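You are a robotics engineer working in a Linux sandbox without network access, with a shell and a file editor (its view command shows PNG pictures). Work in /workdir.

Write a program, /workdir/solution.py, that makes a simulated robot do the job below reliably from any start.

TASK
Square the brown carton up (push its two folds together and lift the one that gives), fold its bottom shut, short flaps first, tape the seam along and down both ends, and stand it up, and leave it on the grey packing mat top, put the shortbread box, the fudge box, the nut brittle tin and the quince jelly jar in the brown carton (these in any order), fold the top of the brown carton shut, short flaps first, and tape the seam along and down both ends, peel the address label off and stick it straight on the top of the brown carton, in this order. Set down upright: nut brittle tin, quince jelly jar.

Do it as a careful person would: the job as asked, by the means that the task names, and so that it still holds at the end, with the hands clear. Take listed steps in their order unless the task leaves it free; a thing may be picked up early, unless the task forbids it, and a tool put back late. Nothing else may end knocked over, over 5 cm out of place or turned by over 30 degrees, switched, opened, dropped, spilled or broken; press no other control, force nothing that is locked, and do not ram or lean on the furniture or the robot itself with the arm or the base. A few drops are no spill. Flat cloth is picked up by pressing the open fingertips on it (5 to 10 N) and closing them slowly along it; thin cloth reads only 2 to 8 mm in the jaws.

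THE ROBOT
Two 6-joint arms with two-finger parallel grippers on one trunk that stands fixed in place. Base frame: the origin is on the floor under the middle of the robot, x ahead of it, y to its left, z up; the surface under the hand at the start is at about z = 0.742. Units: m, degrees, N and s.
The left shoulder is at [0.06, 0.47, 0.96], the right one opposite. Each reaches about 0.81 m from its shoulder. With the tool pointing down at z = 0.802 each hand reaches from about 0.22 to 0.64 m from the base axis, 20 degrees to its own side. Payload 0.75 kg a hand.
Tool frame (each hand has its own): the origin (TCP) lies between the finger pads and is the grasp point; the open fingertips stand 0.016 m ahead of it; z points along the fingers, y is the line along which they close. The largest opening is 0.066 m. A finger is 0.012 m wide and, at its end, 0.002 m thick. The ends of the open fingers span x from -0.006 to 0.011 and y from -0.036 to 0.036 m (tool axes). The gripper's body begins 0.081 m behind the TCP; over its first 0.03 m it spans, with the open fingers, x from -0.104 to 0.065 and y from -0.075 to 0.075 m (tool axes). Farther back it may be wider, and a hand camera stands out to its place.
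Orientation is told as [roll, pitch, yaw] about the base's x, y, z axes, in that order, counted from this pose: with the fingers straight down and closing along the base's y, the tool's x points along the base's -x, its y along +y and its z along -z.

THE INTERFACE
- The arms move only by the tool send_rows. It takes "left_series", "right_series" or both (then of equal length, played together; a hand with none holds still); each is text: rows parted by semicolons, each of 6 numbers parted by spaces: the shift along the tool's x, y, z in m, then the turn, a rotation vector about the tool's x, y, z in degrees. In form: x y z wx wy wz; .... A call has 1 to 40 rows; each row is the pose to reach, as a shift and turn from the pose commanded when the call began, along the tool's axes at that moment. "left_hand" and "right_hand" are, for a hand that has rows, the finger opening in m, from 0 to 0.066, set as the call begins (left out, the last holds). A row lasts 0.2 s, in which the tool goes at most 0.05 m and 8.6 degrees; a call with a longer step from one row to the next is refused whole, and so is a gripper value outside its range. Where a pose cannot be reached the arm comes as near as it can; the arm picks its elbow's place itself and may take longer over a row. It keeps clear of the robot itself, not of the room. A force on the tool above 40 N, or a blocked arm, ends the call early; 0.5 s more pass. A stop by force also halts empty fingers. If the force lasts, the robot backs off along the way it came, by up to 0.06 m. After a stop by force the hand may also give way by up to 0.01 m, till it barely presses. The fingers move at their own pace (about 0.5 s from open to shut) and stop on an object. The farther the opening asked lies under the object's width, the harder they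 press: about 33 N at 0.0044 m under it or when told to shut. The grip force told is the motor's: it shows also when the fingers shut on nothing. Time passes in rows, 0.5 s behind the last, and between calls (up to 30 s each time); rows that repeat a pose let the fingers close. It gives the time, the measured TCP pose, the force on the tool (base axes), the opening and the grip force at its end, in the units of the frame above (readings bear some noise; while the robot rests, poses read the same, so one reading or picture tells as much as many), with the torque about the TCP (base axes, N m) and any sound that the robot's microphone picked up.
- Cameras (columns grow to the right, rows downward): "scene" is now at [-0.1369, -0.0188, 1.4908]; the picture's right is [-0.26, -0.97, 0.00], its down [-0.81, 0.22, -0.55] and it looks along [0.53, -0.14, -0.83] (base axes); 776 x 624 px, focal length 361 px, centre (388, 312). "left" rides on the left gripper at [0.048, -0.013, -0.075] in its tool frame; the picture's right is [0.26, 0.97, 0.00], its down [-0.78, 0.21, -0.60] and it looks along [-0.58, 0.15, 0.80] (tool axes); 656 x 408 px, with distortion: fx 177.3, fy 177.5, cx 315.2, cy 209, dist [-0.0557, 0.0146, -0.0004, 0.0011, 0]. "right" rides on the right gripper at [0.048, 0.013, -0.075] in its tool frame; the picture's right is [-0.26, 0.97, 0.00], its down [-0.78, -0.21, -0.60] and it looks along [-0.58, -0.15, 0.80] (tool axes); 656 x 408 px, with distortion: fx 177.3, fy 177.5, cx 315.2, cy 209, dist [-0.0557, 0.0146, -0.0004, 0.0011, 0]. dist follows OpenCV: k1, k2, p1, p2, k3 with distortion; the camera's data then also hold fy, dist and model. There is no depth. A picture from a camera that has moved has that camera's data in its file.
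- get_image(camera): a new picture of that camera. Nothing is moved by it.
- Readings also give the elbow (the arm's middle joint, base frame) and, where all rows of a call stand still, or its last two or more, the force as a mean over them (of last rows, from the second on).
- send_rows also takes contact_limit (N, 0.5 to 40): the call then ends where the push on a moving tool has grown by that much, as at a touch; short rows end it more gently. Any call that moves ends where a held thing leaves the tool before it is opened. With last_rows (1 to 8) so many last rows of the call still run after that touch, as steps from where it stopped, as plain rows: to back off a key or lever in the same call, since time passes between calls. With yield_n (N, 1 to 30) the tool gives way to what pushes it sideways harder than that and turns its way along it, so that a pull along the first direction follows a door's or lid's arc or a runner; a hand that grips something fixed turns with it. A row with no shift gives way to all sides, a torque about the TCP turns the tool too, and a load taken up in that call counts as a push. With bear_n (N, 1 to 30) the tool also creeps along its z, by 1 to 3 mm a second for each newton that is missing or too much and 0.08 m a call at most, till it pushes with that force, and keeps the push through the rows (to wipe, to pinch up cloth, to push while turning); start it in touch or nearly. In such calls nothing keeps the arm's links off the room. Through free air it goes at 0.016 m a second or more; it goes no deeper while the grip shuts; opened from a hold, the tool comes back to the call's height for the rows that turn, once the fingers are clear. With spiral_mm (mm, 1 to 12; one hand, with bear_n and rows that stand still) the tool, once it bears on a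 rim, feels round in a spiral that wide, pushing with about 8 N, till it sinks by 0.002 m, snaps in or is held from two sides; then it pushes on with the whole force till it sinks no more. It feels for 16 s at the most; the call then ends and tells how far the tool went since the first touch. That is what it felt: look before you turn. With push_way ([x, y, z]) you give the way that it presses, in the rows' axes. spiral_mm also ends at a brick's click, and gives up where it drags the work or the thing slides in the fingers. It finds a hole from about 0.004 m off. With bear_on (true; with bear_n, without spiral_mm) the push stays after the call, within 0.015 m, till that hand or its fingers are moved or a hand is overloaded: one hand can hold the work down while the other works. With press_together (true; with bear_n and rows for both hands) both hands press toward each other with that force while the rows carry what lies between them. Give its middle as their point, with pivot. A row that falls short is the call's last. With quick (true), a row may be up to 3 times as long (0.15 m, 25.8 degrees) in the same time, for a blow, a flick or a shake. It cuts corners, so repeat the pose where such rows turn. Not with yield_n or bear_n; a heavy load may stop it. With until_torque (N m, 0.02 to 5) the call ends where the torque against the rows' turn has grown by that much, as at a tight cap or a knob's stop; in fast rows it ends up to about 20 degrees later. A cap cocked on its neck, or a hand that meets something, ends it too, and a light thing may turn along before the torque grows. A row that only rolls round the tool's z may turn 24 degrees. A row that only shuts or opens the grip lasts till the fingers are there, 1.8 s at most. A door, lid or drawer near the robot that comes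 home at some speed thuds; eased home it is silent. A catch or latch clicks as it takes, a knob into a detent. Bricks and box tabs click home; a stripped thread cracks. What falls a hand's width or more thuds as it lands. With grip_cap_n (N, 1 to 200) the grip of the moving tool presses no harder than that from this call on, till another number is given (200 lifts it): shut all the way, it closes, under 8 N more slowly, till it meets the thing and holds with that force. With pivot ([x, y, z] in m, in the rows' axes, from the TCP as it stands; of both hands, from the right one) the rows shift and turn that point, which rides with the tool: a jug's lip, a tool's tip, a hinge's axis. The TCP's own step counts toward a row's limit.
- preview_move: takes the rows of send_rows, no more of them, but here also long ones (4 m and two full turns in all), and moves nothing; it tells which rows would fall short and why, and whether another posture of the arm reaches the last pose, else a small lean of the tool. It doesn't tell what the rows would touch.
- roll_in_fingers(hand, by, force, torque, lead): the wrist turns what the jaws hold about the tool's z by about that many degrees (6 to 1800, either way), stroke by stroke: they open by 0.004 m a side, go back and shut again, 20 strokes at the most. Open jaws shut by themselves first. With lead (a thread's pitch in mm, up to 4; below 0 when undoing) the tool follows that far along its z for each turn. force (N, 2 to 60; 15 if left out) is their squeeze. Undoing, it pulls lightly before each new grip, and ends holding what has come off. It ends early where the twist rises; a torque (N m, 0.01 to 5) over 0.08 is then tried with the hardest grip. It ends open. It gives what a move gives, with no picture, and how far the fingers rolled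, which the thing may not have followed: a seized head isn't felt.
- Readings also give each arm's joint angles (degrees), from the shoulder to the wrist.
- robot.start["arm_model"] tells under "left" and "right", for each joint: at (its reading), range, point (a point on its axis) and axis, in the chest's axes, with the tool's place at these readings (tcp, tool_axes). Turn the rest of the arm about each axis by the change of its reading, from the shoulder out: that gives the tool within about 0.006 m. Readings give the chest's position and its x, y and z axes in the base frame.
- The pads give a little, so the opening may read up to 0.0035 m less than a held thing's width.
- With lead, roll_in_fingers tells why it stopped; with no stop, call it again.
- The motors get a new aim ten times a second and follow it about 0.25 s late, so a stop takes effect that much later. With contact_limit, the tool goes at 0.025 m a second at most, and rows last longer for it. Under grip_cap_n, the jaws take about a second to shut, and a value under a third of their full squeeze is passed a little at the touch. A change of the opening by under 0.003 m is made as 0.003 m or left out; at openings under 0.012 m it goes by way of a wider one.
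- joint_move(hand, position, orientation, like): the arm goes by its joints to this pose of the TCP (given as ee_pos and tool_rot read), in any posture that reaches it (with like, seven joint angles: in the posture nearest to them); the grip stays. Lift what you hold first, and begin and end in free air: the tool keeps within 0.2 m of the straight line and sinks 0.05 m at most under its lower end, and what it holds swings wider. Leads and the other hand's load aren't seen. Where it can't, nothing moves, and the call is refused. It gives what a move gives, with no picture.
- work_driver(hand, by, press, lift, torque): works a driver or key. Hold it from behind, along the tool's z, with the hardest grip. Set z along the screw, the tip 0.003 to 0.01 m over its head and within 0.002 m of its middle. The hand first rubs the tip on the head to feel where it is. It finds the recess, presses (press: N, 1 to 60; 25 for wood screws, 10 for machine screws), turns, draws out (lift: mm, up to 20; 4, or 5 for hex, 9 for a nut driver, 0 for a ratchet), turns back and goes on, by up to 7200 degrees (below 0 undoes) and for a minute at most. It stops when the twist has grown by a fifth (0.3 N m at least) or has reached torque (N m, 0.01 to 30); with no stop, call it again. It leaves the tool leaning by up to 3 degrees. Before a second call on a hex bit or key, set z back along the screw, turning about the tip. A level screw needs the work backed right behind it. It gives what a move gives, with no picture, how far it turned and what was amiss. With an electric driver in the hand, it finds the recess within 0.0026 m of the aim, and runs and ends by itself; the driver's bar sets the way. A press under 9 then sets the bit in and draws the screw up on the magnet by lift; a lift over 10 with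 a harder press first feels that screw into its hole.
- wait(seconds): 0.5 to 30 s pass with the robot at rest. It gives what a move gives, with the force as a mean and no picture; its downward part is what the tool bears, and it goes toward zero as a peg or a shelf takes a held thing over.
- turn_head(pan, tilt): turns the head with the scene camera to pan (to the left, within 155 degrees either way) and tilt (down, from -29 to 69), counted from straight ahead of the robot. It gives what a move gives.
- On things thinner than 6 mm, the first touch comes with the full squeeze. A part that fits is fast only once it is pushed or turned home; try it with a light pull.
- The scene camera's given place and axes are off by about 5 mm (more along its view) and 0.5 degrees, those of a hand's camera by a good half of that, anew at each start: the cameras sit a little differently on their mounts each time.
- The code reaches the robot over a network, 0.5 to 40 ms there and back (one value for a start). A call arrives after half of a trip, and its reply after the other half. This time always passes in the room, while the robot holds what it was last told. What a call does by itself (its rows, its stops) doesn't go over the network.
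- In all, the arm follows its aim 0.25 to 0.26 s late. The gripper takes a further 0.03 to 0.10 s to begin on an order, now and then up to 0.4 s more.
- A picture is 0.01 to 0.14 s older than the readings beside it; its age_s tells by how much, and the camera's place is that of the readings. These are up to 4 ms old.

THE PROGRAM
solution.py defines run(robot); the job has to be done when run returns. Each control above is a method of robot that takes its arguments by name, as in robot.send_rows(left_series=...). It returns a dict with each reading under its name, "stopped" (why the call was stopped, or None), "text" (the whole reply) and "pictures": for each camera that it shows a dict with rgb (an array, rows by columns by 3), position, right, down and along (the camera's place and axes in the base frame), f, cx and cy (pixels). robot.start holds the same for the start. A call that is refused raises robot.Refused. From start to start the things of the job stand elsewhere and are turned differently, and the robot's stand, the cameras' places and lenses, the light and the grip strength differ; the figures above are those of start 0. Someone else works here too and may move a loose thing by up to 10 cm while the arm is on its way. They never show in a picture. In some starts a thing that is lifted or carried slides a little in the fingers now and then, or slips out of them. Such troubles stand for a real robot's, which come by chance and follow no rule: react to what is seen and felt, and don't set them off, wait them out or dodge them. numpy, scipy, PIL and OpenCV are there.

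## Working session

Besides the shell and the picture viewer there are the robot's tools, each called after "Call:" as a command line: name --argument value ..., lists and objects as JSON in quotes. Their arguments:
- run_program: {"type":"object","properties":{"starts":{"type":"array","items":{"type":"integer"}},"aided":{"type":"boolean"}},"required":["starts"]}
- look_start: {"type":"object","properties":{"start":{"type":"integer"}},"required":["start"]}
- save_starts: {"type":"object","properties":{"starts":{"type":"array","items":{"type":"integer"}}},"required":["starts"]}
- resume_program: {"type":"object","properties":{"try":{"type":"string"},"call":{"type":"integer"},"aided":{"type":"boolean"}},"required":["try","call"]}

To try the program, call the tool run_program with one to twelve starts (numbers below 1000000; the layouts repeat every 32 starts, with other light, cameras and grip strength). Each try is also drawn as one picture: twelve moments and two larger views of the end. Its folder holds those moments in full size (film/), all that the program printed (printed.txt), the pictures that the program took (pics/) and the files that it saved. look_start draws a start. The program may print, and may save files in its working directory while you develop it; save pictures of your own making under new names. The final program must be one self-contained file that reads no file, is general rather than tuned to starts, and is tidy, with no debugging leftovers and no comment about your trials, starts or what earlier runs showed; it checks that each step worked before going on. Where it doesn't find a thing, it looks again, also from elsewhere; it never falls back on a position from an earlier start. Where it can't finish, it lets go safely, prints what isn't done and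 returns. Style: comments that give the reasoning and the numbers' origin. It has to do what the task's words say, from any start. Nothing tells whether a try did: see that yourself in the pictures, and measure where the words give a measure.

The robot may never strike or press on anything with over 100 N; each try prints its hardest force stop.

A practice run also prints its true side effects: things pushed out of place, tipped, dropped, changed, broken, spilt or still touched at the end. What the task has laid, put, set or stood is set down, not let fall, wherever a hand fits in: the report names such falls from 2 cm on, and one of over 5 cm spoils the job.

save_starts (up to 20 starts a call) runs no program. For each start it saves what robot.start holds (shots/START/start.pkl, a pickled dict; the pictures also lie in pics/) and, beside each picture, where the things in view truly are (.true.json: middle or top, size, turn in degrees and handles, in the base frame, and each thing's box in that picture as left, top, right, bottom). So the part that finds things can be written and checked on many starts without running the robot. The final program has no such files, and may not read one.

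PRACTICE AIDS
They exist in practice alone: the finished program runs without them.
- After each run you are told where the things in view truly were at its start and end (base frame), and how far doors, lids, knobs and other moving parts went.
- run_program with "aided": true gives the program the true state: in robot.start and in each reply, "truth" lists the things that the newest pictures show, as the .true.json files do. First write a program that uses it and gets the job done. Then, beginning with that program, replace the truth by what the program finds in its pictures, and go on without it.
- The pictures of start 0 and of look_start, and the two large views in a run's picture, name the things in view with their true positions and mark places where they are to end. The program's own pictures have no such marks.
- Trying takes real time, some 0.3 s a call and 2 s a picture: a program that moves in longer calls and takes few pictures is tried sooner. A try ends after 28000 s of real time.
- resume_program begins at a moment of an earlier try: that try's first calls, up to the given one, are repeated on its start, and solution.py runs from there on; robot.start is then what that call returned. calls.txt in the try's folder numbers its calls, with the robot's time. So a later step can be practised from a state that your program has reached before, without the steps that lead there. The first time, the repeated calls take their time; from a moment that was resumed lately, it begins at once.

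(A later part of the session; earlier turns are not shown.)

```bash
cd /workdir && cat dev/base.py
```

```text
import math
import re
from itertools import product

import cv2
import numpy as np
from scipy.ndimage import map_coordinates
from scipy.optimize import least_squares
from scipy.spatial.distance import cdist
from scipy.spatial.transform import Rotation


# ---------------------------------------------------------------- geometry

def vec(*v):
    return np.array(v, float)


EX, EY, EZ = np.eye(3)
DOWN = np.diag([-1.0, 1.0, -1.0])  # the tool's axes at roll = pitch = yaw = 0


def unit(v):
    return np.asarray(v, float) / np.linalg.norm(v)


def cos(deg):
    return math.cos(math.radians(deg))


def sin(deg):
    return math.sin(math.radians(deg))


def wrap(deg, period=360.0):
    return (deg + period / 2) % period - period / 2


def rx(deg):
    c, s = cos(deg), sin(deg)
    return np.array([[1, 0, 0], [0, c, -s], [0, s, c]])


def ry(deg):
    c, s = cos(deg), sin(deg)
    return np.array([[c, 0, s], [0, 1, 0], [-s, 0, c]])


def rz(deg):
    c, s = cos(deg), sin(deg)
    return np.array([[c, -s, 0], [s, c, 0], [0, 0, 1]])


def turn(rotvec):
    return Rotation.from_rotvec(rotvec, degrees=True).as_matrix()


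def turn_between(Ra, Rb):
    """Rotation vector (degrees, in Ra's axes) that takes Ra to Rb."""
    return Rotation.from_matrix(Ra.T @ Rb).as_rotvec(degrees=True)


def from_rpy(rpy):
    return rz(rpy[2]) @ ry(rpy[1]) @ rx(rpy[0]) @ DOWN


def to_rpy(R):
    return Rotation.from_matrix(R @ DOWN).as_euler("xyz", degrees=True)


def heading(v):
    return math.degrees(math.atan2(v[1], v[0]))


def aim(azimuth, tilt, roll=0.0):
    """Tool axes with the fingers leaning `tilt` out of the vertical toward `azimuth`.

    At roll 0 the jaws close level and the tall camera bracket (tool -x) is on the upper side.
    """
    return rz(azimuth) @ ry(-tilt) @ DOWN @ rz(roll)


def flat(azimuth):
    return vec(cos(azimuth), sin(azimuth), 0)


def tool(pointing, closing, bracket):
    """Tool axes from the fingers' direction, the jaws' line and the side for the tall bracket."""
    z = unit(pointing)
    x = unit(np.cross(closing, z))
    x = -x if x @ bracket > 0 else x
    return np.column_stack([x, np.cross(z, x), z])


def fingertip(y=0.0):
    """The end of a finger that stands `y` beside the tool's middle, in tool axes."""
    return vec(0.002, y, 0.016)


def edgewise(azimuth, tilt, side):
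    """As aim(), with one finger under the other and the bracket to the left (side 1) or right."""
    return aim(azimuth, tilt, -90 * side)


def lower_tip(R, opening):
    return fingertip(-np.sign(R[2, 1]) * (opening / 2 + 0.002))


def put(point, R, part):
    """TCP pose that puts `part` (a point in tool axes) at `point`."""
    return np.asarray(point, float) - R @ part, R


def relative(frame, pose):
    return frame[1].T @ (pose[0] - frame[0]), frame[1].T @ pose[1]


def placed(frame, pose):
    return frame[0] + frame[1] @ pose[0], frame[1] @ pose[1]


def nudged(pose, by):
    """A pose shifted (m) and turned (degrees) along its own axes by six numbers."""
    return placed(pose, (by[:3], turn(by[3:])))


# ---------------------------------------------------------------- arm model
# Link lengths and joint ranges are those of robot.start["arm_model"].

HANDS = ("left", "right")
SHOULDER = {"left": vec(0.06, 0.47, 0.96), "right": vec(0.06, -0.47, 0.96)}
SENSE = {"left": vec(-1, 1, 1, -1, 1, -1), "right": np.ones(6)}
UPPER_ARM, FOREARM, WRIST_TO_TCP = math.hypot(0.3, 0.06), 0.3, 0.2
ELBOW_KINK = math.degrees(math.atan2(0.06, 0.3))
JOINT_LOW, JOINT_HIGH = vec(-165, -100, 5, -165, -100, -165), vec(165, 70, 170, 165, 122, 165)


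def links(hand, q):
    """Elbow, wrist and TCP positions and the tool's axes at the joint angles q."""
    q = q * SENSE[hand]
    elbow = SHOULDER[hand] + (rz(q[0]) @ ry(q[1] + ELBOW_KINK))[:, 2] * UPPER_ARM
    R = rz(q[0]) @ ry(q[1] + q[2])
    wrist = elbow + R[:, 2] * FOREARM
    R = R @ rz(q[3]) @ ry(q[4]) @ rz(q[5])
    return elbow, wrist, wrist + R[:, 2] * WRIST_TO_TCP, R


def solve_joints(hand, p, R, near=None):
    """Joint angles for a TCP pose, in the posture nearest to `near`; None out of reach."""
    d = p - R[:, 2] * WRIST_TO_TCP - SHOULDER[hand]
    c = (d @ d - UPPER_ARM ** 2 - FOREARM ** 2) / (2 * UPPER_ARM * FOREARM)
    if abs(c) > 1:
        return None
    bend = math.acos(c)
    lean = math.atan2(math.hypot(d[0], d[1]), d[2])
    lean -= math.atan2(FOREARM * math.sin(bend), UPPER_ARM + FOREARM * c)
    arm = [heading(d), math.degrees(lean) - ELBOW_KINK, math.degrees(bend) + ELBOW_KINK]
    W = (rz(arm[0]) @ ry(arm[1] + arm[2])).T @ R
    pitch = math.degrees(math.acos(min(1.0, max(-1.0, W[2, 2]))))
    both = [vec(*arm, heading(s * W[:, 2]), s * pitch, heading([-s * W[2, 0], s * W[2, 1]])) * SENSE[hand]
            for s in (1, -1)]
    if near is None:
        return both[0]
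    return min((near + wrap(q - near) for q in both), key=lambda q: np.abs(q - near).sum())


def joint_margin(q):
    return -180.0 if q is None else min((q - JOINT_LOW).min(), (JOINT_HIGH - q).min())


def joint_lag(hand, q, way):
    """How far (degrees) each joint rests from its command after it has moved `way` (-1 to 1).

    A soft joint sags with the weight that it bears and trails by its friction, which grows
    with that weight too. The factors are a least-squares fit to free moves of these arms.
    """
    elbow, wrist, _, R = links(hand, q)
    a = q * SENSE[hand]
    lift_axis = rz(a[0])[:, 1]
    pitch_axis = (rz(a[0]) @ ry(a[1] + a[2]) @ rz(a[3]))[:, 1]
    gripper = wrist + R[:, 2] * 0.1
    shoulder = np.cross(EZ, gripper + 0.6 * wrist + 1.2 * elbow - 2.8 * SHOULDER[hand]) @ lift_axis
    moment = np.cross(EZ, gripper - wrist)
    roll, pitch = moment @ unit(wrist - elbow) * SENSE[hand][3], moment @ pitch_axis
    sag = vec(0, 0.16 + 0.9 * shoulder, 0.53, 5.5 * roll, 2.9 * pitch - 0.07, 0.05)
    friction = vec(0.1, 0.22 + 0.62 * abs(shoulder), 0.5, 0.12 + 2.2 * abs(roll), 0.24, 0.16)
    return sag - friction * way


STIFFNESS = vec(86, 530, 454, 21, 74, 21)  # N m a radian, from how far the joints give under a push


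def joint_give(hand, q, force, point):
    """How far (degrees) the joints' command must lead for `point` to push with `force`."""
    elbow, wrist, _, R = links(hand, q)
    a = q * SENSE[hand]
    forearm = rz(a[0]) @ ry(a[1] + a[2])
    axes = np.array([EZ, forearm[:, 1], forearm[:, 1], forearm[:, 2], (forearm @ rz(a[3]))[:, 1], R[:, 2]])
    levers = point - np.array([SHOULDER[hand], SHOULDER[hand], elbow, wrist, wrist, wrist])
    return np.degrees((np.cross(levers, force) * axes).sum(axis=1) / STIFFNESS) * SENSE[hand]


# ---------------------------------------------------------------- choosing routes

TABLE, MAT = 0.740, 0.741
PLATE_EDGE, PLATE_TOP = 0.18, 0.83  # the robot's own base plate
# Outline of the gripper in tool axes: its rail, the hand camera, the tall bracket, the fingers' roots.
GRIPPER = np.array(
    [(x, y, z) for z in (-0.081, -0.111) for x in (-0.018, 0.018) for y in np.linspace(-0.075, 0.075, 7)]
    + [(x, y, z) for y in (-0.025, 0.025) for x, z in
       ((0.065, -0.075), (0.065, -0.1), (0.04, -0.075), (-0.045, -0.115), (-0.075, -0.112), (-0.104, -0.102), (-0.112, -0.13))])


def outline(p, R):
    return p + GRIPPER @ R.T


def outside(*beyond):
    """Distance from a solid, given how far a point lies beyond each of its sides."""
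    beyond = np.array(beyond)
    return np.linalg.norm(np.maximum(beyond, 0), axis=0) + np.minimum(beyond.max(axis=0), 0)


# An obstacle is a function that gives the distance of points from it.
def table(points):
    return np.minimum(points[:, 2] - TABLE, outside(points[:, 0] - PLATE_EDGE, points[:, 2] - PLATE_TOP))


def post(x, y, radius, top):
    return lambda points: outside(np.hypot(*(points[:, :2] - (x, y)).T) - radius, points[:, 2] - top)


def other_hand(*poses):
    cloud = np.vstack([outline(*pose) for pose in poses])
    return lambda points: cdist(points, cloud).min(axis=1) - 0.025


def clearance(poses, obstacles):
    """Room (m) around the gripper and around the wrist's motors, a ball of 0.06."""
    points = np.vstack([outline(*pose) for pose in poses])
    wrists = np.array([p - R[:, 2] * WRIST_TO_TCP for p, R in poses])
    return min(min(solid(points).min(), solid(wrists).min() - 0.06) for solid in (table, *obstacles))


def rate_route(hand, poses, obstacles=(), start=None, least=-180.0):
    """How much room a route leaves (degrees in the joints, mm around the gripper), and its first posture."""
    best = (least, None)
    poses = [pose[:2] for pose in poses]
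    if any(solve_joints(hand, *pose) is None for pose in poses):
        return best
    poses = poses[:1] + [pose for a, b in zip(poses, poses[1:]) for pose in between(a, b, steps_between(a, b, 0.05, 12))]
    room = 1000 * clearance(poses, obstacles)
    q = solve_joints(hand, *poses[0])
    for first in [start] if start is not None else (q, wrap(q * vec(1, 1, 1, 1, -1, 1) + vec(0, 0, 0, 180, 0, 180))):
        margin, last = room, first
        for pose in poses:
            q = solve_joints(hand, *pose, last)
            # Near its straight posture the wrist would have to whirl round: no more than 35 degrees a step.
            margin = min(margin, joint_margin(q))
            if q is not None:
                margin = min(margin, 35 - np.abs(q - last).max(), abs(q[4]) - 4 if q[4] * last[4] > 0 else -2.5)
            if margin <= best[0]:
                break
            last = q
        else:
            best = (margin, first)
    return best


def choose(hand, route, options, obstacles=(), enough=10, start=None):
    """The first option whose route leaves enough room, else the roomiest; and its first posture."""
    best = (-180.0, None, None)
    for option in options:
        margin, q = rate_route(hand, route(*option), obstacles, start, best[0])
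        if margin > best[0]:
            best = (margin, option, q)
        if margin >= enough:
            break
    note("choose", hand, route.__name__, best, route, obstacles)
    if best[0] < -3:
        raise Stuck("the %s hand has no way to %s" % (hand, route.__name__.replace("_", " ")))
    return best[1:]


# ---------------------------------------------------------------- moving

NO_PUSH = np.zeros((2, 3))


def pushing(pose, force, part=fingertip()):
    """A pose at which `part` of the tool pushes with `force` (N, base axes)."""
    return pose[0], pose[1], np.array([pose[1].T @ force, part])


class Stuck(Exception):
    """A step that did not work and cannot be tried again."""


class Arm:
    """What is wanted of one arm (goal) and what the robot was last told (command)."""

    def __init__(self, hand):
        self.hand = hand
        self.goal = self.command = self.q = None
        self.push = NO_PUSH
        self.way = np.zeros(6)    # the way in which each joint last moved
        self.trim = np.zeros(3)   # what the lag model misses at this place
        self.error = np.zeros(9)  # true minus read: six joint angles and the shoulder's place

    def truly(self, pose, q):
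        """The true pose of something on the hand, from its read pose and the read joints."""
        p, R = placed(links(self.hand, q + self.error[:6])[2:], relative(links(self.hand, q)[2:], pose))
        return p + self.error[6:], R

    def joints_for(self, p, R, near):
        q = solve_joints(self.hand, p - self.error[6:], R, near)
        return None if q is None else q - self.error[:6]

    def row(self, p, R, push=NO_PUSH):
        """Take the next goal; return the command that brings the soft arm there.

        With `push` (a force and a point, in tool axes) it also leans on what it touches there.
        """
        q = self.joints_for(p + self.trim, R, self.q)
        if joint_margin(q) < min(0.0, joint_margin(self.q)) - 0.5:
            raise Stuck("the %s hand cannot reach %s %s" % (self.hand, np.round(p, 3), q if q is None else q.round()))
        self.goal, self.push = (p, R), push
        self.way = np.clip(self.way + (q - self.q) / 0.15, -1, 1)
        self.q = q
        lead = joint_give(self.hand, q, R @ push[0], p + R @ push[1])
        return links(self.hand, q + lead - joint_lag(self.hand, q, self.way))[2:]


class Body:
    """Both arms and the head. Poses are (position, axes); None keeps what is there."""

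    def __init__(self, robot):
        self.robot = robot
        self.now = robot.start
        self.arm = {hand: Arm(hand) for hand in HANDS}
        self.holding = False  # whether a thing that leaves the fingers matters just now
        self.take_over(HANDS)

    def take_over(self, hands):
        """After a stop the robot holds the measured pose: go on from there."""
        for hand in hands:
            arm = self.arm[hand]
            arm.q, arm.way, arm.trim = self.joints(hand), np.zeros(6), np.zeros(3)
            arm.command = arm.row(*self.pose(hand))

    def pose(self, hand):
        read = vec(*self.now[hand + "_ee_pos"]), from_rpy(self.now[hand + "_tool_rot"])
        return self.arm[hand].truly(read, self.joints(hand))

    def goal(self, hand):
        return self.arm[hand].goal

    def joints(self, hand):
        return np.delete(self.now[hand + "_joint angles"], 2)

    def where(self, hand, part):
        p, R = self.pose(hand)
        return p + R @ part

    def lag(self, hand):
        """Measured minus wanted position: what the hand touches pushes it this way."""
        return self.pose(hand)[0] - self.goal(hand)[0]

    def opening(self, hand):
        return self.now[hand + "_opening"]

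    def send(self, goals, jaws, options, stumbles=3):
        """Play equally long lists of goals; False if a force or a lost hold stopped the robot."""
        rows, source = {hand: [] for hand in goals}, []
        last = {hand: self.arm[hand].command for hand in goals}
        for index, poses in enumerate(zip(*goals.values())):
            new = {hand: self.arm[hand].row(*pose) for hand, pose in zip(goals, poses)}
            parts = max(steps_between(last[hand], new[hand], 0.048, 8.3) for hand in goals)
            for hand in goals:
                rows[hand] += between(last[hand], new[hand], parts)
            source += [index] * parts
            last = new
        for first in range(0, len(source), 40):
            call = {hand + "_hand": float(width) for hand, width in jaws.items()}
            for hand in goals:
                p0, R0 = self.arm[hand].command
                chunk = rows[hand][first:first + 40]
                call[hand + "_series"] = ";".join(
                    " ".join("%.6f" % v for v in (*(R0.T @ (p - p0)), *turn_between(R0, R))) for p, R in chunk)
                self.arm[hand].command = chunk[-1]
            self.now = self.robot.send_rows(**call, **options)
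            # A row that falls a little short, or a thing that only brushed both fingers, is no reason to give up.
            stumble = re.search(r"out of reach.*?row (\d+)", self.now["text"])
            if not self.holding and "left the tool" in (self.now["stopped"] or ""):
                stumble = re.search(r"row (\d+)", self.now["stopped"])
            if stumble or self.now["stopped"]:
                self.take_over(goals)
                if not stumble:
                    return False
                if not stumbles:
                    raise Stuck("a move keeps falling short")
                reached = source[min(first + int(stumble[1]), len(source) - 1)]
                return self.send({hand: goals[hand][reached:] for hand in goals}, jaws, options, stumbles - 1)
        return True

    def move_both(self, waypoints, jaws=None, step=0.035, swing=6.5, **options):
        """Straight lines through waypoints ({hand: pose}), the hands in step with each other."""
        jaws = jaws or {}
        at = {hand: self.goal(hand) for hand in HANDS if hand in jaws or any(hand in w for w in waypoints)}
        goals = {hand: [] for hand in at}
        for waypoint in waypoints:
            to = {}
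            for hand, (p0, R0) in at.items():
                p, R = waypoint.get(hand, (None, None))[:2]
                to[hand] = (p0 if p is None else np.asarray(p, float), R0 if R is None else R)
            pushes = {hand: (waypoint[hand][2:] or (NO_PUSH,))[0] if hand in waypoint else self.arm[hand].push for hand in at}
            parts = max(max(steps_between(at[hand], to[hand], step, swing),
                            math.ceil(np.linalg.norm(pushes[hand][0] - self.arm[hand].push[0]) / 2)) for hand in at)
            for hand in at:
                ramp = np.linspace(self.arm[hand].push, pushes[hand], parts + 1)[1:]
                goals[hand] += [(*pose, push) for pose, push in zip(between(at[hand], to[hand], parts), ramp)]
                self.arm[hand].push = pushes[hand]
            at = to
        return self.send(goals, jaws, options)

    def move(self, hand, *poses, jaws=None, **options):
        return self.move_both([{hand: pose} for pose in poses], None if jaws is None else {hand: jaws}, **options)

    def shift(self, hand, by, **options):
        return self.move(hand, (self.goal(hand)[0] + by, None), **options)

    def grip(self, hand, width, **options):
        return self.move(hand, (None, None), (None, None), jaws=width, **options)

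    def settle(self, *hands, within=0.0015):
        """In free air: trim away the last millimetres between reading and goal."""
        for _ in range(3):
            off = [hand for hand in hands if np.linalg.norm(self.lag(hand)) > within]
            if not off:
                return
            for hand in off:
                self.arm[hand].trim = np.clip(self.arm[hand].trim - 0.8 * self.lag(hand), -0.015, 0.015)
            self.move_both([{hand: (None, None) for hand in off}])

    def follow(self, waypoints, most=0.035, **options):
        """Go through waypoints against a springy load, leaning on by what the hands lag after each."""
        for waypoint in waypoints:
            if not self.move_both([waypoint], **options):
                return False
            for hand in waypoint:
                trim = self.arm[hand].trim - 0.8 * self.lag(hand)
                self.arm[hand].trim = trim * min(1.0, most / np.linalg.norm(trim))
            show(self, 'follow')
        return True

    def relax(self, *hands):
        """The next move no longer leans on anything."""
        for hand in hands:
            self.arm[hand].trim = np.zeros(3)

    def jump(self, hand, p, R, like=None):
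        """Go by the joints. This also makes the robot's command exactly known again."""
        arm = self.arm[hand]
        q = arm.joints_for(p, R, arm.q if like is None else like)
        if joint_margin(q) < -8:
            raise Stuck("the %s hand cannot reach %s %s" % (hand, np.round(p, 3), q if q is None else q.round()))
        # A long way may be refused whole: then go by way of the joints' halfway angles, wrist raised.
        halfway = (arm.q + q) / 2
        halfway[1:3] = np.minimum(halfway[1:3], (0, 100))
        if not (self.by_joints(hand, q) or self.by_joints(hand, halfway) and self.by_joints(hand, q)):
            raise Stuck("the %s arm finds no way to %s" % (hand, np.round(p, 3)))

    def by_joints(self, hand, q):
        p, R = links(hand, q)[2:]
        try:
            self.now = self.robot.joint_move(hand=hand, position=p.tolist(), orientation=to_rpy(R).tolist(),
                                             like=np.insert(q, 2, 0.0).tolist())
        except self.robot.Refused as e:
            note("refused", hand, self.arm[hand].q.round(), q.round(), str(e)[:300])
            return False
        arm = self.arm[hand]
        arm.goal, arm.command = arm.truly((p, R), q), (p, R)
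        arm.q, arm.way, arm.trim, arm.push = q, np.zeros(6), np.zeros(3), NO_PUSH
        if self.now["stopped"]:
            self.take_over([hand])
        return not self.now["stopped"]

    def force(self, hand):
        return vec(*self.now[hand + "_wrist_force"])

    def press(self, hand, way, most, give=0.009):
        """Creep along `way` until the hand stays `give` behind or bears 18 N; False if nothing is met.

        Friction alone leaves a hand up to 5 mm behind and shows as up to 12 N, so less proves nothing.
        """
        for _ in range(math.ceil(most / 0.004)):
            if not self.shift(hand, 0.004 * way):
                return True
            if -self.lag(hand) @ way > give or -self.force(hand) @ way > 18:
                return True
        return False

    def glide(self, hand, by, step=0.005):
        """Move level in short steps, trimming the height after each: good to about a millimetre."""
        parts = math.ceil(np.linalg.norm(by) / step)
        for part in range(parts):
            if not self.shift(hand, by / parts):
                return False
            note('glide', np.round(self.lag(hand) * 1000, 1))
            if part:
                self.arm[hand].trim = self.arm[hand].trim - 0.6 * self.lag(hand)[2] * EZ
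        return True

    def wait(self, seconds):
        self.now = self.robot.wait(seconds=seconds)

    def picture(self, camera):
        return self.robot.get_image(camera=camera)["pictures"][camera]


def steps_between(a, b, step, swing):
    return max(1, math.ceil(max(np.linalg.norm(b[0] - a[0]) / step,
                                np.linalg.norm(turn_between(a[1], b[1])) / swing)))


def between(a, b, parts):
    w = turn_between(a[1], b[1])
    return [(a[0] + (b[0] - a[0]) * t, a[1] @ turn(w * t)) for t in np.arange(1, parts + 1) / parts]
```

```bash
cd /workdir && cat dev/carton.py dev/dbg.py mk lg dev/fake.py
```

```text
# ---------------------------------------------------------------- the carton

LONG, SHORT, FLAP, BOARD, SLOT = 0.22, 0.15, 0.075, 0.004, 0.002
HINGE = (0.051, 0.047)  # long and short flaps hinge this far from the walls' middle


CUBE = np.array(list(product((-1, 1), repeat=3)))


def vertices(middles, axes, halves):
    """The eight corners of each of some blocks."""
    return middles[:, None] + (CUBE * halves[:, None]) @ axes.transpose(0, 2, 1)


class Carton:
    """Where the carton is and how it is folded.

    Its x runs along a long wall and its z toward the end that is being worked on. Walls 0 to 3
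    go round z, the long ones first and third; `skew` is the angle inside corner 0. Flap angles
    (0 straight, 90 shut) are listed for the +z end, then for the other end.
    """

    def __init__(self, centre, R, skew=90.0, flaps=np.zeros(8)):
        self.centre, self.R, self.skew, self.flaps = vec(*centre), R, skew, vec(*flaps)

    def but(self, **changes):
        return Carton(**{**vars(self), **changes})

    @property
    def yaw(self):
        return heading(self.R[:, 0])

    def corner(self, i):
        along, across = ((-1, -1), (1, -1), (1, 1), (-1, 1))[i % 4]
        return self.centre + self.R @ (along * LONG * EX + across * SHORT * flat(self.skew)) / 2

    def wall(self, i):
        """Middle of the wall's inner face, its direction and its outward normal."""
        a, b = self.corner(i), self.corner(i + 1)
        return (a + b) / 2, unit(b - a), np.cross(unit(b - a), self.R[:, 2])

    def flap(self, i, angle=None):
        """Middle of the hinge, the way from there to the free edge, and the outer face's normal."""
        middle, _, out = self.wall(i)
        end = self.R[:, 2] * (1 if i < 4 else -1)
        angle = self.flaps[i] if angle is None else angle
        return (middle + end * HINGE[i % 2] + out * BOARD / 2,
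                end * cos(angle) - out * sin(angle), out * cos(angle) + end * sin(angle))

    def boards(self):
        """Middles, axes and half sizes of the four walls and the eight flaps."""
        along = np.array([EX, flat(self.skew), -EX, -flat(self.skew)] * 3)
        out = along[:, [1, 0, 2]] * (1, -1, 0)
        end = np.repeat([EZ, EZ, -EZ], 4, axis=0)
        angle = np.radians(np.r_[np.zeros(4), self.flaps])[:, None]
        way, normal = end * np.cos(angle) - out * np.sin(angle), out * np.cos(angle) + end * np.sin(angle)
        length, hinge = np.tile((LONG, SHORT), 6), np.tile(HINGE, 6)
        middles = (out * BOARD - np.roll(along * length[:, None], -1, axis=0)) / 2
        middles[4:] += (end * hinge[:, None] + way * FLAP / 2)[4:]
        halves = np.column_stack([length / 2, hinge, np.full(12, BOARD / 2)])
        halves[4:, 0] -= SLOT
        halves[4:, 1] = FLAP / 2
        return self.centre + middles @ self.R.T, self.R @ np.stack([along, way, normal], axis=2), halves

    def lowest(self):
        return vertices(*self.boards())[..., 2].min()

    def grounded(self):
        return self.but(centre=self.centre + (MAT - self.lowest()) * EZ)

    def folded(self, angle, *which):
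        return self.but(flaps=[angle if i in which else now for i, now in enumerate(self.flaps)])

    def __call__(self, points):
        """The carton as an obstacle."""
        return np.min([outside(*(np.abs((points - middle) @ axes) - half).T)
                       for middle, axes, half in zip(*self.boards())], axis=0)


def lying(x, y, yaw, skew):
    """The carton on a long wall, x along `yaw` and its z to the right of that."""
    return Carton((x, y, MAT + BOARD + SHORT * sin(skew) / 2), rz(yaw) @ rx(90), skew)


def on_end(x, y, yaw, skew=90.0, legs=FLAP):
    """The carton with its z up, standing on its lower flaps' edges or (legs=0) on a shut end."""
    return Carton((x, y, MAT + max(legs, BOARD / 2) + HINGE[0]), rz(yaw), skew, [0] * 4 + [0 if legs else 90] * 4)


import time, pickle, os
np.set_printoptions(precision=4, suppress=True, linewidth=200)
_log = open('log.txt', 'w', buffering=1)
def log(*a): print(*[(np.round(x, 4) if isinstance(x, (np.ndarray, float)) else x) for x in a], file=_log)
def why(hand, poses, obstacles, q):
    poses = [p[:2] for p in poses]
    poses = poses[:1] + [pose for a, b in zip(poses, poses[1:]) for pose in between(a, b, steps_between(a, b, 0.05, 12))]; L = []
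    for k, pose in enumerate(poses):
        n = solve_joints(hand, *pose, q)
        if n is None: L.append((0, 'reach', k)); continue
        m = np.minimum(n - JOINT_LOW, JOINT_HIGH - n); L += [(m.min(), 'q%d' % (m.argmin() + 1), k), (35 - np.abs(n - q).max(), 'step', k), (abs(n[4]) - 4 if n[4] * q[4] > 0 else -2.5, 'singular', k)]; q = n
        for j, o in enumerate((table, *obstacles)):
            d = o(outline(*pose)); L += [(1000 * d.min(), 'obst%d pt%s' % (j, GRIPPER[d.argmin()].round(2)), k), (1000 * (o((pose[0] - pose[1][:, 2] * 0.2)[None])[0] - 0.06), 'wrist obst%d' % j, k)]
    v = min(L); return '<- %s at %d/%d' % (v[1], v[2], len(poses))
def note(*a):
    if a[0] == 'choose': log(a[1][0], a[2], 'room %.0f' % a[3][0], a[3][1], None if a[3][2] is None else a[3][2].round().astype(int), why(a[1], a[4](*a[3][1]), a[5], a[3][2]) if a[3][2] is not None and a[3][0] < 8 else '')
    elif a[0] == 'glide': print(a[1][2], end=' ', file=_log)
    else: log(*a)
TRUTH = {}; FAKE = bool(os.environ.get('FAKE'))
class Spy:
    def __init__(s, r): s.r = r; s.start = r.start; s.Refused = r.Refused; s.n = 0; s.note(r.start); s.last = r.start; s.body = None; s.file = open('state.pkl', 'wb'); s.kept = None
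    def note(s, rep):
        t = rep.get('truth') or []
        if isinstance(t, dict): t = t['things']
        for x in t: TRUTH[x['name']] = dict(x, n=s.n)
        TRUTH['n'] = s.n
    def save(s): pass
    def __getattr__(s, name):
        def f(**k):
            s.save(); rep = getattr(s.r, name)(**k); s.n += 1; s.note(rep); s.last = rep if 'left_ee_pos' in rep else s.last
            if rep.get('stopped'): log('STOP', s.n, rep['stopped'][:110])
            for l in rep['text'].split('\n'):
                if l and l != 'taken' and 'joints allow' not in l and 'stops so far' not in l and not l.startswith('stopped in') and not l.startswith(('time_s', 'left_', 'right_', 'chest', 'head pan')): log('TEXT', s.n, l[:160])
            return rep
        return f
def snap(b, name, cam='scene'):
    p = b.picture(cam); cv2.imwrite(name + '.png', p['rgb'][:, :, ::-1]); pickle.dump((p, dict(TRUTH), {k: v for k, v in b.now.items() if k != 'pictures'}), open(name + '.pkl', 'wb')); return p
SIDES = ('front', 'right', 'back', 'left'); LAST = [None]
def true_box(T=None):
    """carton frame: x A->B, y front->back, z toward the BOTTOM end"""
    T = T or TRUTH; n = T['n']; pts = []; skew = LAST[0].skew if LAST[0] else 2.0; flaps = LAST[0].flaps.copy() if LAST[0] else np.zeros(8)
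    fresh = {k: x for k, x in T.items() if k != 'n' and x['n'] == n}
    for i, s in enumerate(SIDES):
        x = fresh.get('brown carton %s wall' % s)
        if x: skew = 180 - x['now'] if s == 'back' else x['now']
    m = Carton((0, 0, 0), np.eye(3), skew)
    for i, s in enumerate(SIDES):
        x = fresh.get('brown carton %s wall' % s if i else 'brown carton')
        if x: pts.append((m.wall(i)[0] + 0.002 * m.wall(i)[2], x['centre']))
        for j, e in ((i, 'bottom'), (i + 4, 'top')):
            x = fresh.get('brown carton %s %s flap' % (s, e))
            if x:
                flaps[j] = x['now']; h, d, _ = m.flap(j, x['now']); pts += [(h, x['pivot']), (h + d * 0.0375, x['centre']), (h + m.wall(i)[1] * (0.1 if j > 3 else -0.1), vec(*x['pivot']) + 0.1 * vec(*x['axis']))]
    if len(pts) < 3: return LAST[0]
    a, c = (np.array(v, float) for v in zip(*pts)); R = Rotation.align_vectors(c - c.mean(0), a - a.mean(0))[0].as_matrix()
    LAST[0] = Carton(c.mean(0) - R @ a.mean(0), R, skew, flaps); return LAST[0]
def flipped(c):
    return Carton(c.centre, c.R @ rx(180), 180 - c.skew, c.flaps[[6, 5, 4, 7, 2, 1, 0, 3]])
def half_turned(c):
    return Carton(c.centre, c.R @ rz(180), c.skew, c.flaps[[2, 3, 0, 1, 6, 7, 4, 5]])
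def like(c, prior):
    return max((c, flipped(c), half_turned(c), half_turned(flipped(c))), key=lambda k: np.trace(k.R.T @ prior.R))
def true_carton(b, prior):
    if FAKE: return prior
    b.picture('scene'); return like(true_box(), prior)
SHOW = []
def show(b, tag=''):
    o = []; n = TRUTH['n']; c = None if FAKE else true_box()
    if c: o.append('c%s yaw%.0f zt%.0f sk%.0f f%s' % (c.centre.round(3), c.yaw, math.degrees(math.acos(np.clip(c.R[2, 2], -1, 1))), c.skew, ','.join('%.0f' % v for v in c.flaps + 0.01)))
    for k in SHOW:
        x = TRUTH.get(k)
        if x and x['n'] == n: o.append('%s%s y%.0f t%s' % (k[-3:], x.get('centre', x.get('top')), x['yaw'], x.get('tilt')))
    L = b.now
    log('#%d' % n, tag, ' '.join(o), '| ' + ' '.join('%s e%s F%s w%.0f' % (h[0], np.round(b.lag(h) * 1000).astype(int), np.round(L[h + '_wrist_force']).astype(int), 1000 * b.opening(h)) for h in HANDS))
def start_no():
    return int(os.environ.get('FAKE') or os.getcwd().split('start')[-1].split('_')[0])
import glob, copy
def freeze(v):
    if isinstance(v, Carton): return ('Carton', vars(v))
    if isinstance(v, dict): return {k: freeze(x) for k, x in v.items() if not callable(x) or isinstance(x, Carton)}
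    return v
def thaw(v):
    if isinstance(v, tuple) and len(v) == 2 and isinstance(v[0], str) and v[0] == 'Carton': return Carton(**v[1])
    if isinstance(v, dict): return {k: thaw(x) for k, x in v.items()}
    return v
def mark(b, name):
    """a resume point: resume at the call number that is logged"""
    b.wait(0.5); log('MARK', name, 'call', OFFSET[0] + b.robot.n)
    pickle.dump(dict(t=b.now['time_s'], p=b.now['left_ee_pos'] + b.now['right_ee_pos'], n=OFFSET[0] + b.robot.n, name=name, last=freeze(LAST[0]), arms={h: vars(b.arm[h]) for h in HANDS}, mem=freeze(b.mem)), open('mark_%s.pkl' % name, 'wb'))
OFFSET = [0]
def setup(robot, head=True, offset=0):
    robot = Spy(robot); b = Body(robot); b.mem = {}; OFFSET[0] = offset
    if head:
        FAKE or true_box(); robot.turn_head(pan=-5, tilt=50)
        for h in HANDS: b.jump(h, *b.pose(h))
        return b
    for f in sorted(glob.glob('/workdir/runs/*/mark_*.pkl'))[::-1]:
        m = pickle.load(open(f, 'rb'))
        if (os.environ.get('MARK') and f.endswith(os.environ['MARK'] + '.pkl')) or (abs(m['t'] - b.now['time_s']) < 0.3 and np.abs(vec(*m['p']) - vec(*b.now['left_ee_pos'], *b.now['right_ee_pos'])).max() < 0.001):
            for h in HANDS:
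                vars(b.arm[h]).update(m['arms'][h])
                if FAKE: robot.r.cmd[h] = b.arm[h].command; robot.r.q[h] = b.arm[h].q
            b.mem = thaw(m['mem']); OFFSET[0] = m['n']; LAST[0] = thaw(m['last']); log('resumed', f); break
    if FAKE: b.wait(1)
    b.picture('scene')
    return b

def true_posts(m):
    return [post(*TRUTH[k]['centre'][:2], r, z) for k, r, z in (('nut brittle tin', 0.027, 0.802), ('quince jelly jar', 0.026, 0.80), ('fudge box', 0.04, 0.777), ('shortbread box', 0.05, 0.78)) if k in TRUTH] + [post(m[0] + 0.05, m[1] - 0.29, 0.055, 0.80)]

def true_gun(b, prior, name=None):
    if FAKE: return prior
    snap(b, name) if name else b.picture('scene')
    g = TRUTH['red tape gun']
    if g['n'] != TRUTH['n']: log('gun STALE'); return prior
    c, h = vec(*g['centre']), vec(*g['handles'][0])
    def res(w):
        R = turn(w) @ prior[1]
        return np.r_[1000 * (R @ vec(0.0938, 0.0169, 0) - (c - h)), wrap(heading(R[:, 0]) - g['yaw']) * math.hypot(*R[:2, 0]), math.degrees(math.acos(np.clip(R[2, 2], -1, 1))) - g['tilt'], 0.05 * w]
    R = turn(least_squares(res, np.zeros(3)).x) @ prior[1]
    return c + R @ vec(0.0305, 0.009, 0), R

def inject(b):
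    """calibration of an earlier run, shifted to the true frame"""
    if FAKE: return
    mat, cam, err = pickle.load(open('/workdir/runs/043_start%d/cal.pkl' % (start_no() % 32), 'rb'))
    off = np.r_[mat[:2] - true_mat()[:2], 0]
    for h in HANDS:
        if not b.arm[h].error.any():
            b.arm[h].error = err[h][:9] - np.r_[np.zeros(6), off]; b.take_over([h])

def true_mat():
    import json
    return vec(*[t for f in glob.glob('/workdir/shots/%d/pics/*scene*.true.json' % (start_no() % 32)) for t in json.load(open(f))['things'] if t['name'] == 'grey packing mat top'][0]['top'])
#!/bin/bash
cd /workdir; f=""; for x in "$@"; do f="$f dev/$x.py"; done; cat dev/base.py dev/carton.py dev/dbg.py $f > solution.py; python3 -m py_compile solution.py
#!/bin/bash
# print the logs of the newest run (all its starts)
cd /workdir; n=$(ls runs | tail -1 | cut -d_ -f1); for r in runs/${n}_*; do echo "== $r"; tail -${1:-60} $r/log.txt | sed -E 's/([^0-9])0\./\1./g; s/\[ +/[/g; s/ +\]/]/g; s/ +/ /g' | cut -c1-${2:-190}; done
"""dry run: python3 dev/fake.py START  (ideal arms, static world, table stops the fingertips)"""
import sys, os, json, pickle, runpy, glob, traceback
sys.path.insert(0, '/workdir/dev')
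from base import *
N = int(sys.argv[1]); os.environ['FAKE'] = str(N); os.makedirs('/workdir/tmp/fake', exist_ok=True); os.chdir('/workdir/tmp/fake')
S = pickle.load(open(f'/workdir/shots/{N % 32}/start.pkl', 'rb'))
things = {}
for f in glob.glob(f'/workdir/shots/{N % 32}/pics/*.true.json'):
    for t in json.load(open(f))['things']: things[t['name']] = t
m = things['grey packing mat top']['top']
things.setdefault('red tape gun', dict(name='red tape gun', centre=[m[0] + 0.019, m[1] - 0.303, 0.769], yaw=5.0, tilt=0, handles=[[m[0] - 0.073, m[1] - 0.328, 0.769]]))
class Fake:
    class Refused(Exception): pass
    def __init__(s):
        s.start = dict(S, truth=list(things.values())); s.t = 0; s.n = 0
        s.cmd = {h: (vec(*S[h + '_ee_pos']), from_rpy(S[h + '_tool_rot'])) for h in HANDS}
        s.q = {h: np.delete(S[h + '_joint angles'], 2) for h in HANDS}; s.w = {h: 0.066 for h in HANDS}; s.way = {h: np.zeros(6) for h in HANDS}
    def reply(s):
        r = dict(S, stopped=None, text='', time_s=s.t, truth=list(things.values())); s.n += 1
        for h in HANDS:
            q = s.q[h] + joint_lag(h, s.q[h], s.way[h]); p, R = links(h, q)[2:]
            low = min((p + R @ vec(0.002, y, 0.016))[2] for y in (-s.w[h] / 2 - .002, s.w[h] / 2 + .002)); p = p + EZ * max(0, 0.743 - low)
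            r.update({h + '_ee_pos': list(p), h + '_tool_rot': list(to_rpy(R)), h + '_opening': s.w[h], h + '_joint angles': list(np.insert(q, 2, 0))})
        return r
    def send_rows(s, **k):
        for h in HANDS:
            if h + '_series' in k:
                p0, R0 = s.cmd[h]; rows = k[h + '_series'].split(';'); s.w[h] = k.get(h + '_hand', s.w[h])
                for row in rows:
                    v = vec(*map(float, row.split())); s.cmd[h] = (p0 + R0 @ v[:3], R0 @ turn(v[3:])); q = solve_joints(h, *s.cmd[h], s.q[h])
                    if np.abs(q - s.q[h]).max() > 25: print('FAST JOINT', s.n, h, s.q[h].round(), q.round())
                    s.way[h] = np.clip(s.way[h] + (q - s.q[h]) / 0.15, -1, 1); s.q[h] = q
        s.t += 0.2 * len(rows) + 0.5; return s.reply()
    def joint_move(s, hand, position, orientation, like):
        s.cmd[hand] = (vec(*position), from_rpy(orientation)); s.q[hand] = solve_joints(hand, *s.cmd[hand], np.delete(like, 2)); s.t += 2; s.way[hand] *= 0; return s.reply()
    def get_image(s, camera): return dict(S, text='', stopped=None, truth=list(things.values()))
    def turn_head(s, **k): return s.reply()
    def wait(s, seconds): s.t += seconds; return s.reply()
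F = Fake()
try: runpy.run_path('/workdir/solution.py')['run'](F); print('fake', N, 'ok: calls', F.n, 'time %.0f' % F.t)
except Exception: print('fake', N, 'calls', F.n, ''.join(l for l in traceback.format_exc().splitlines(True) if 'solution.py' not in l and '^^' not in l)[-900:])
```

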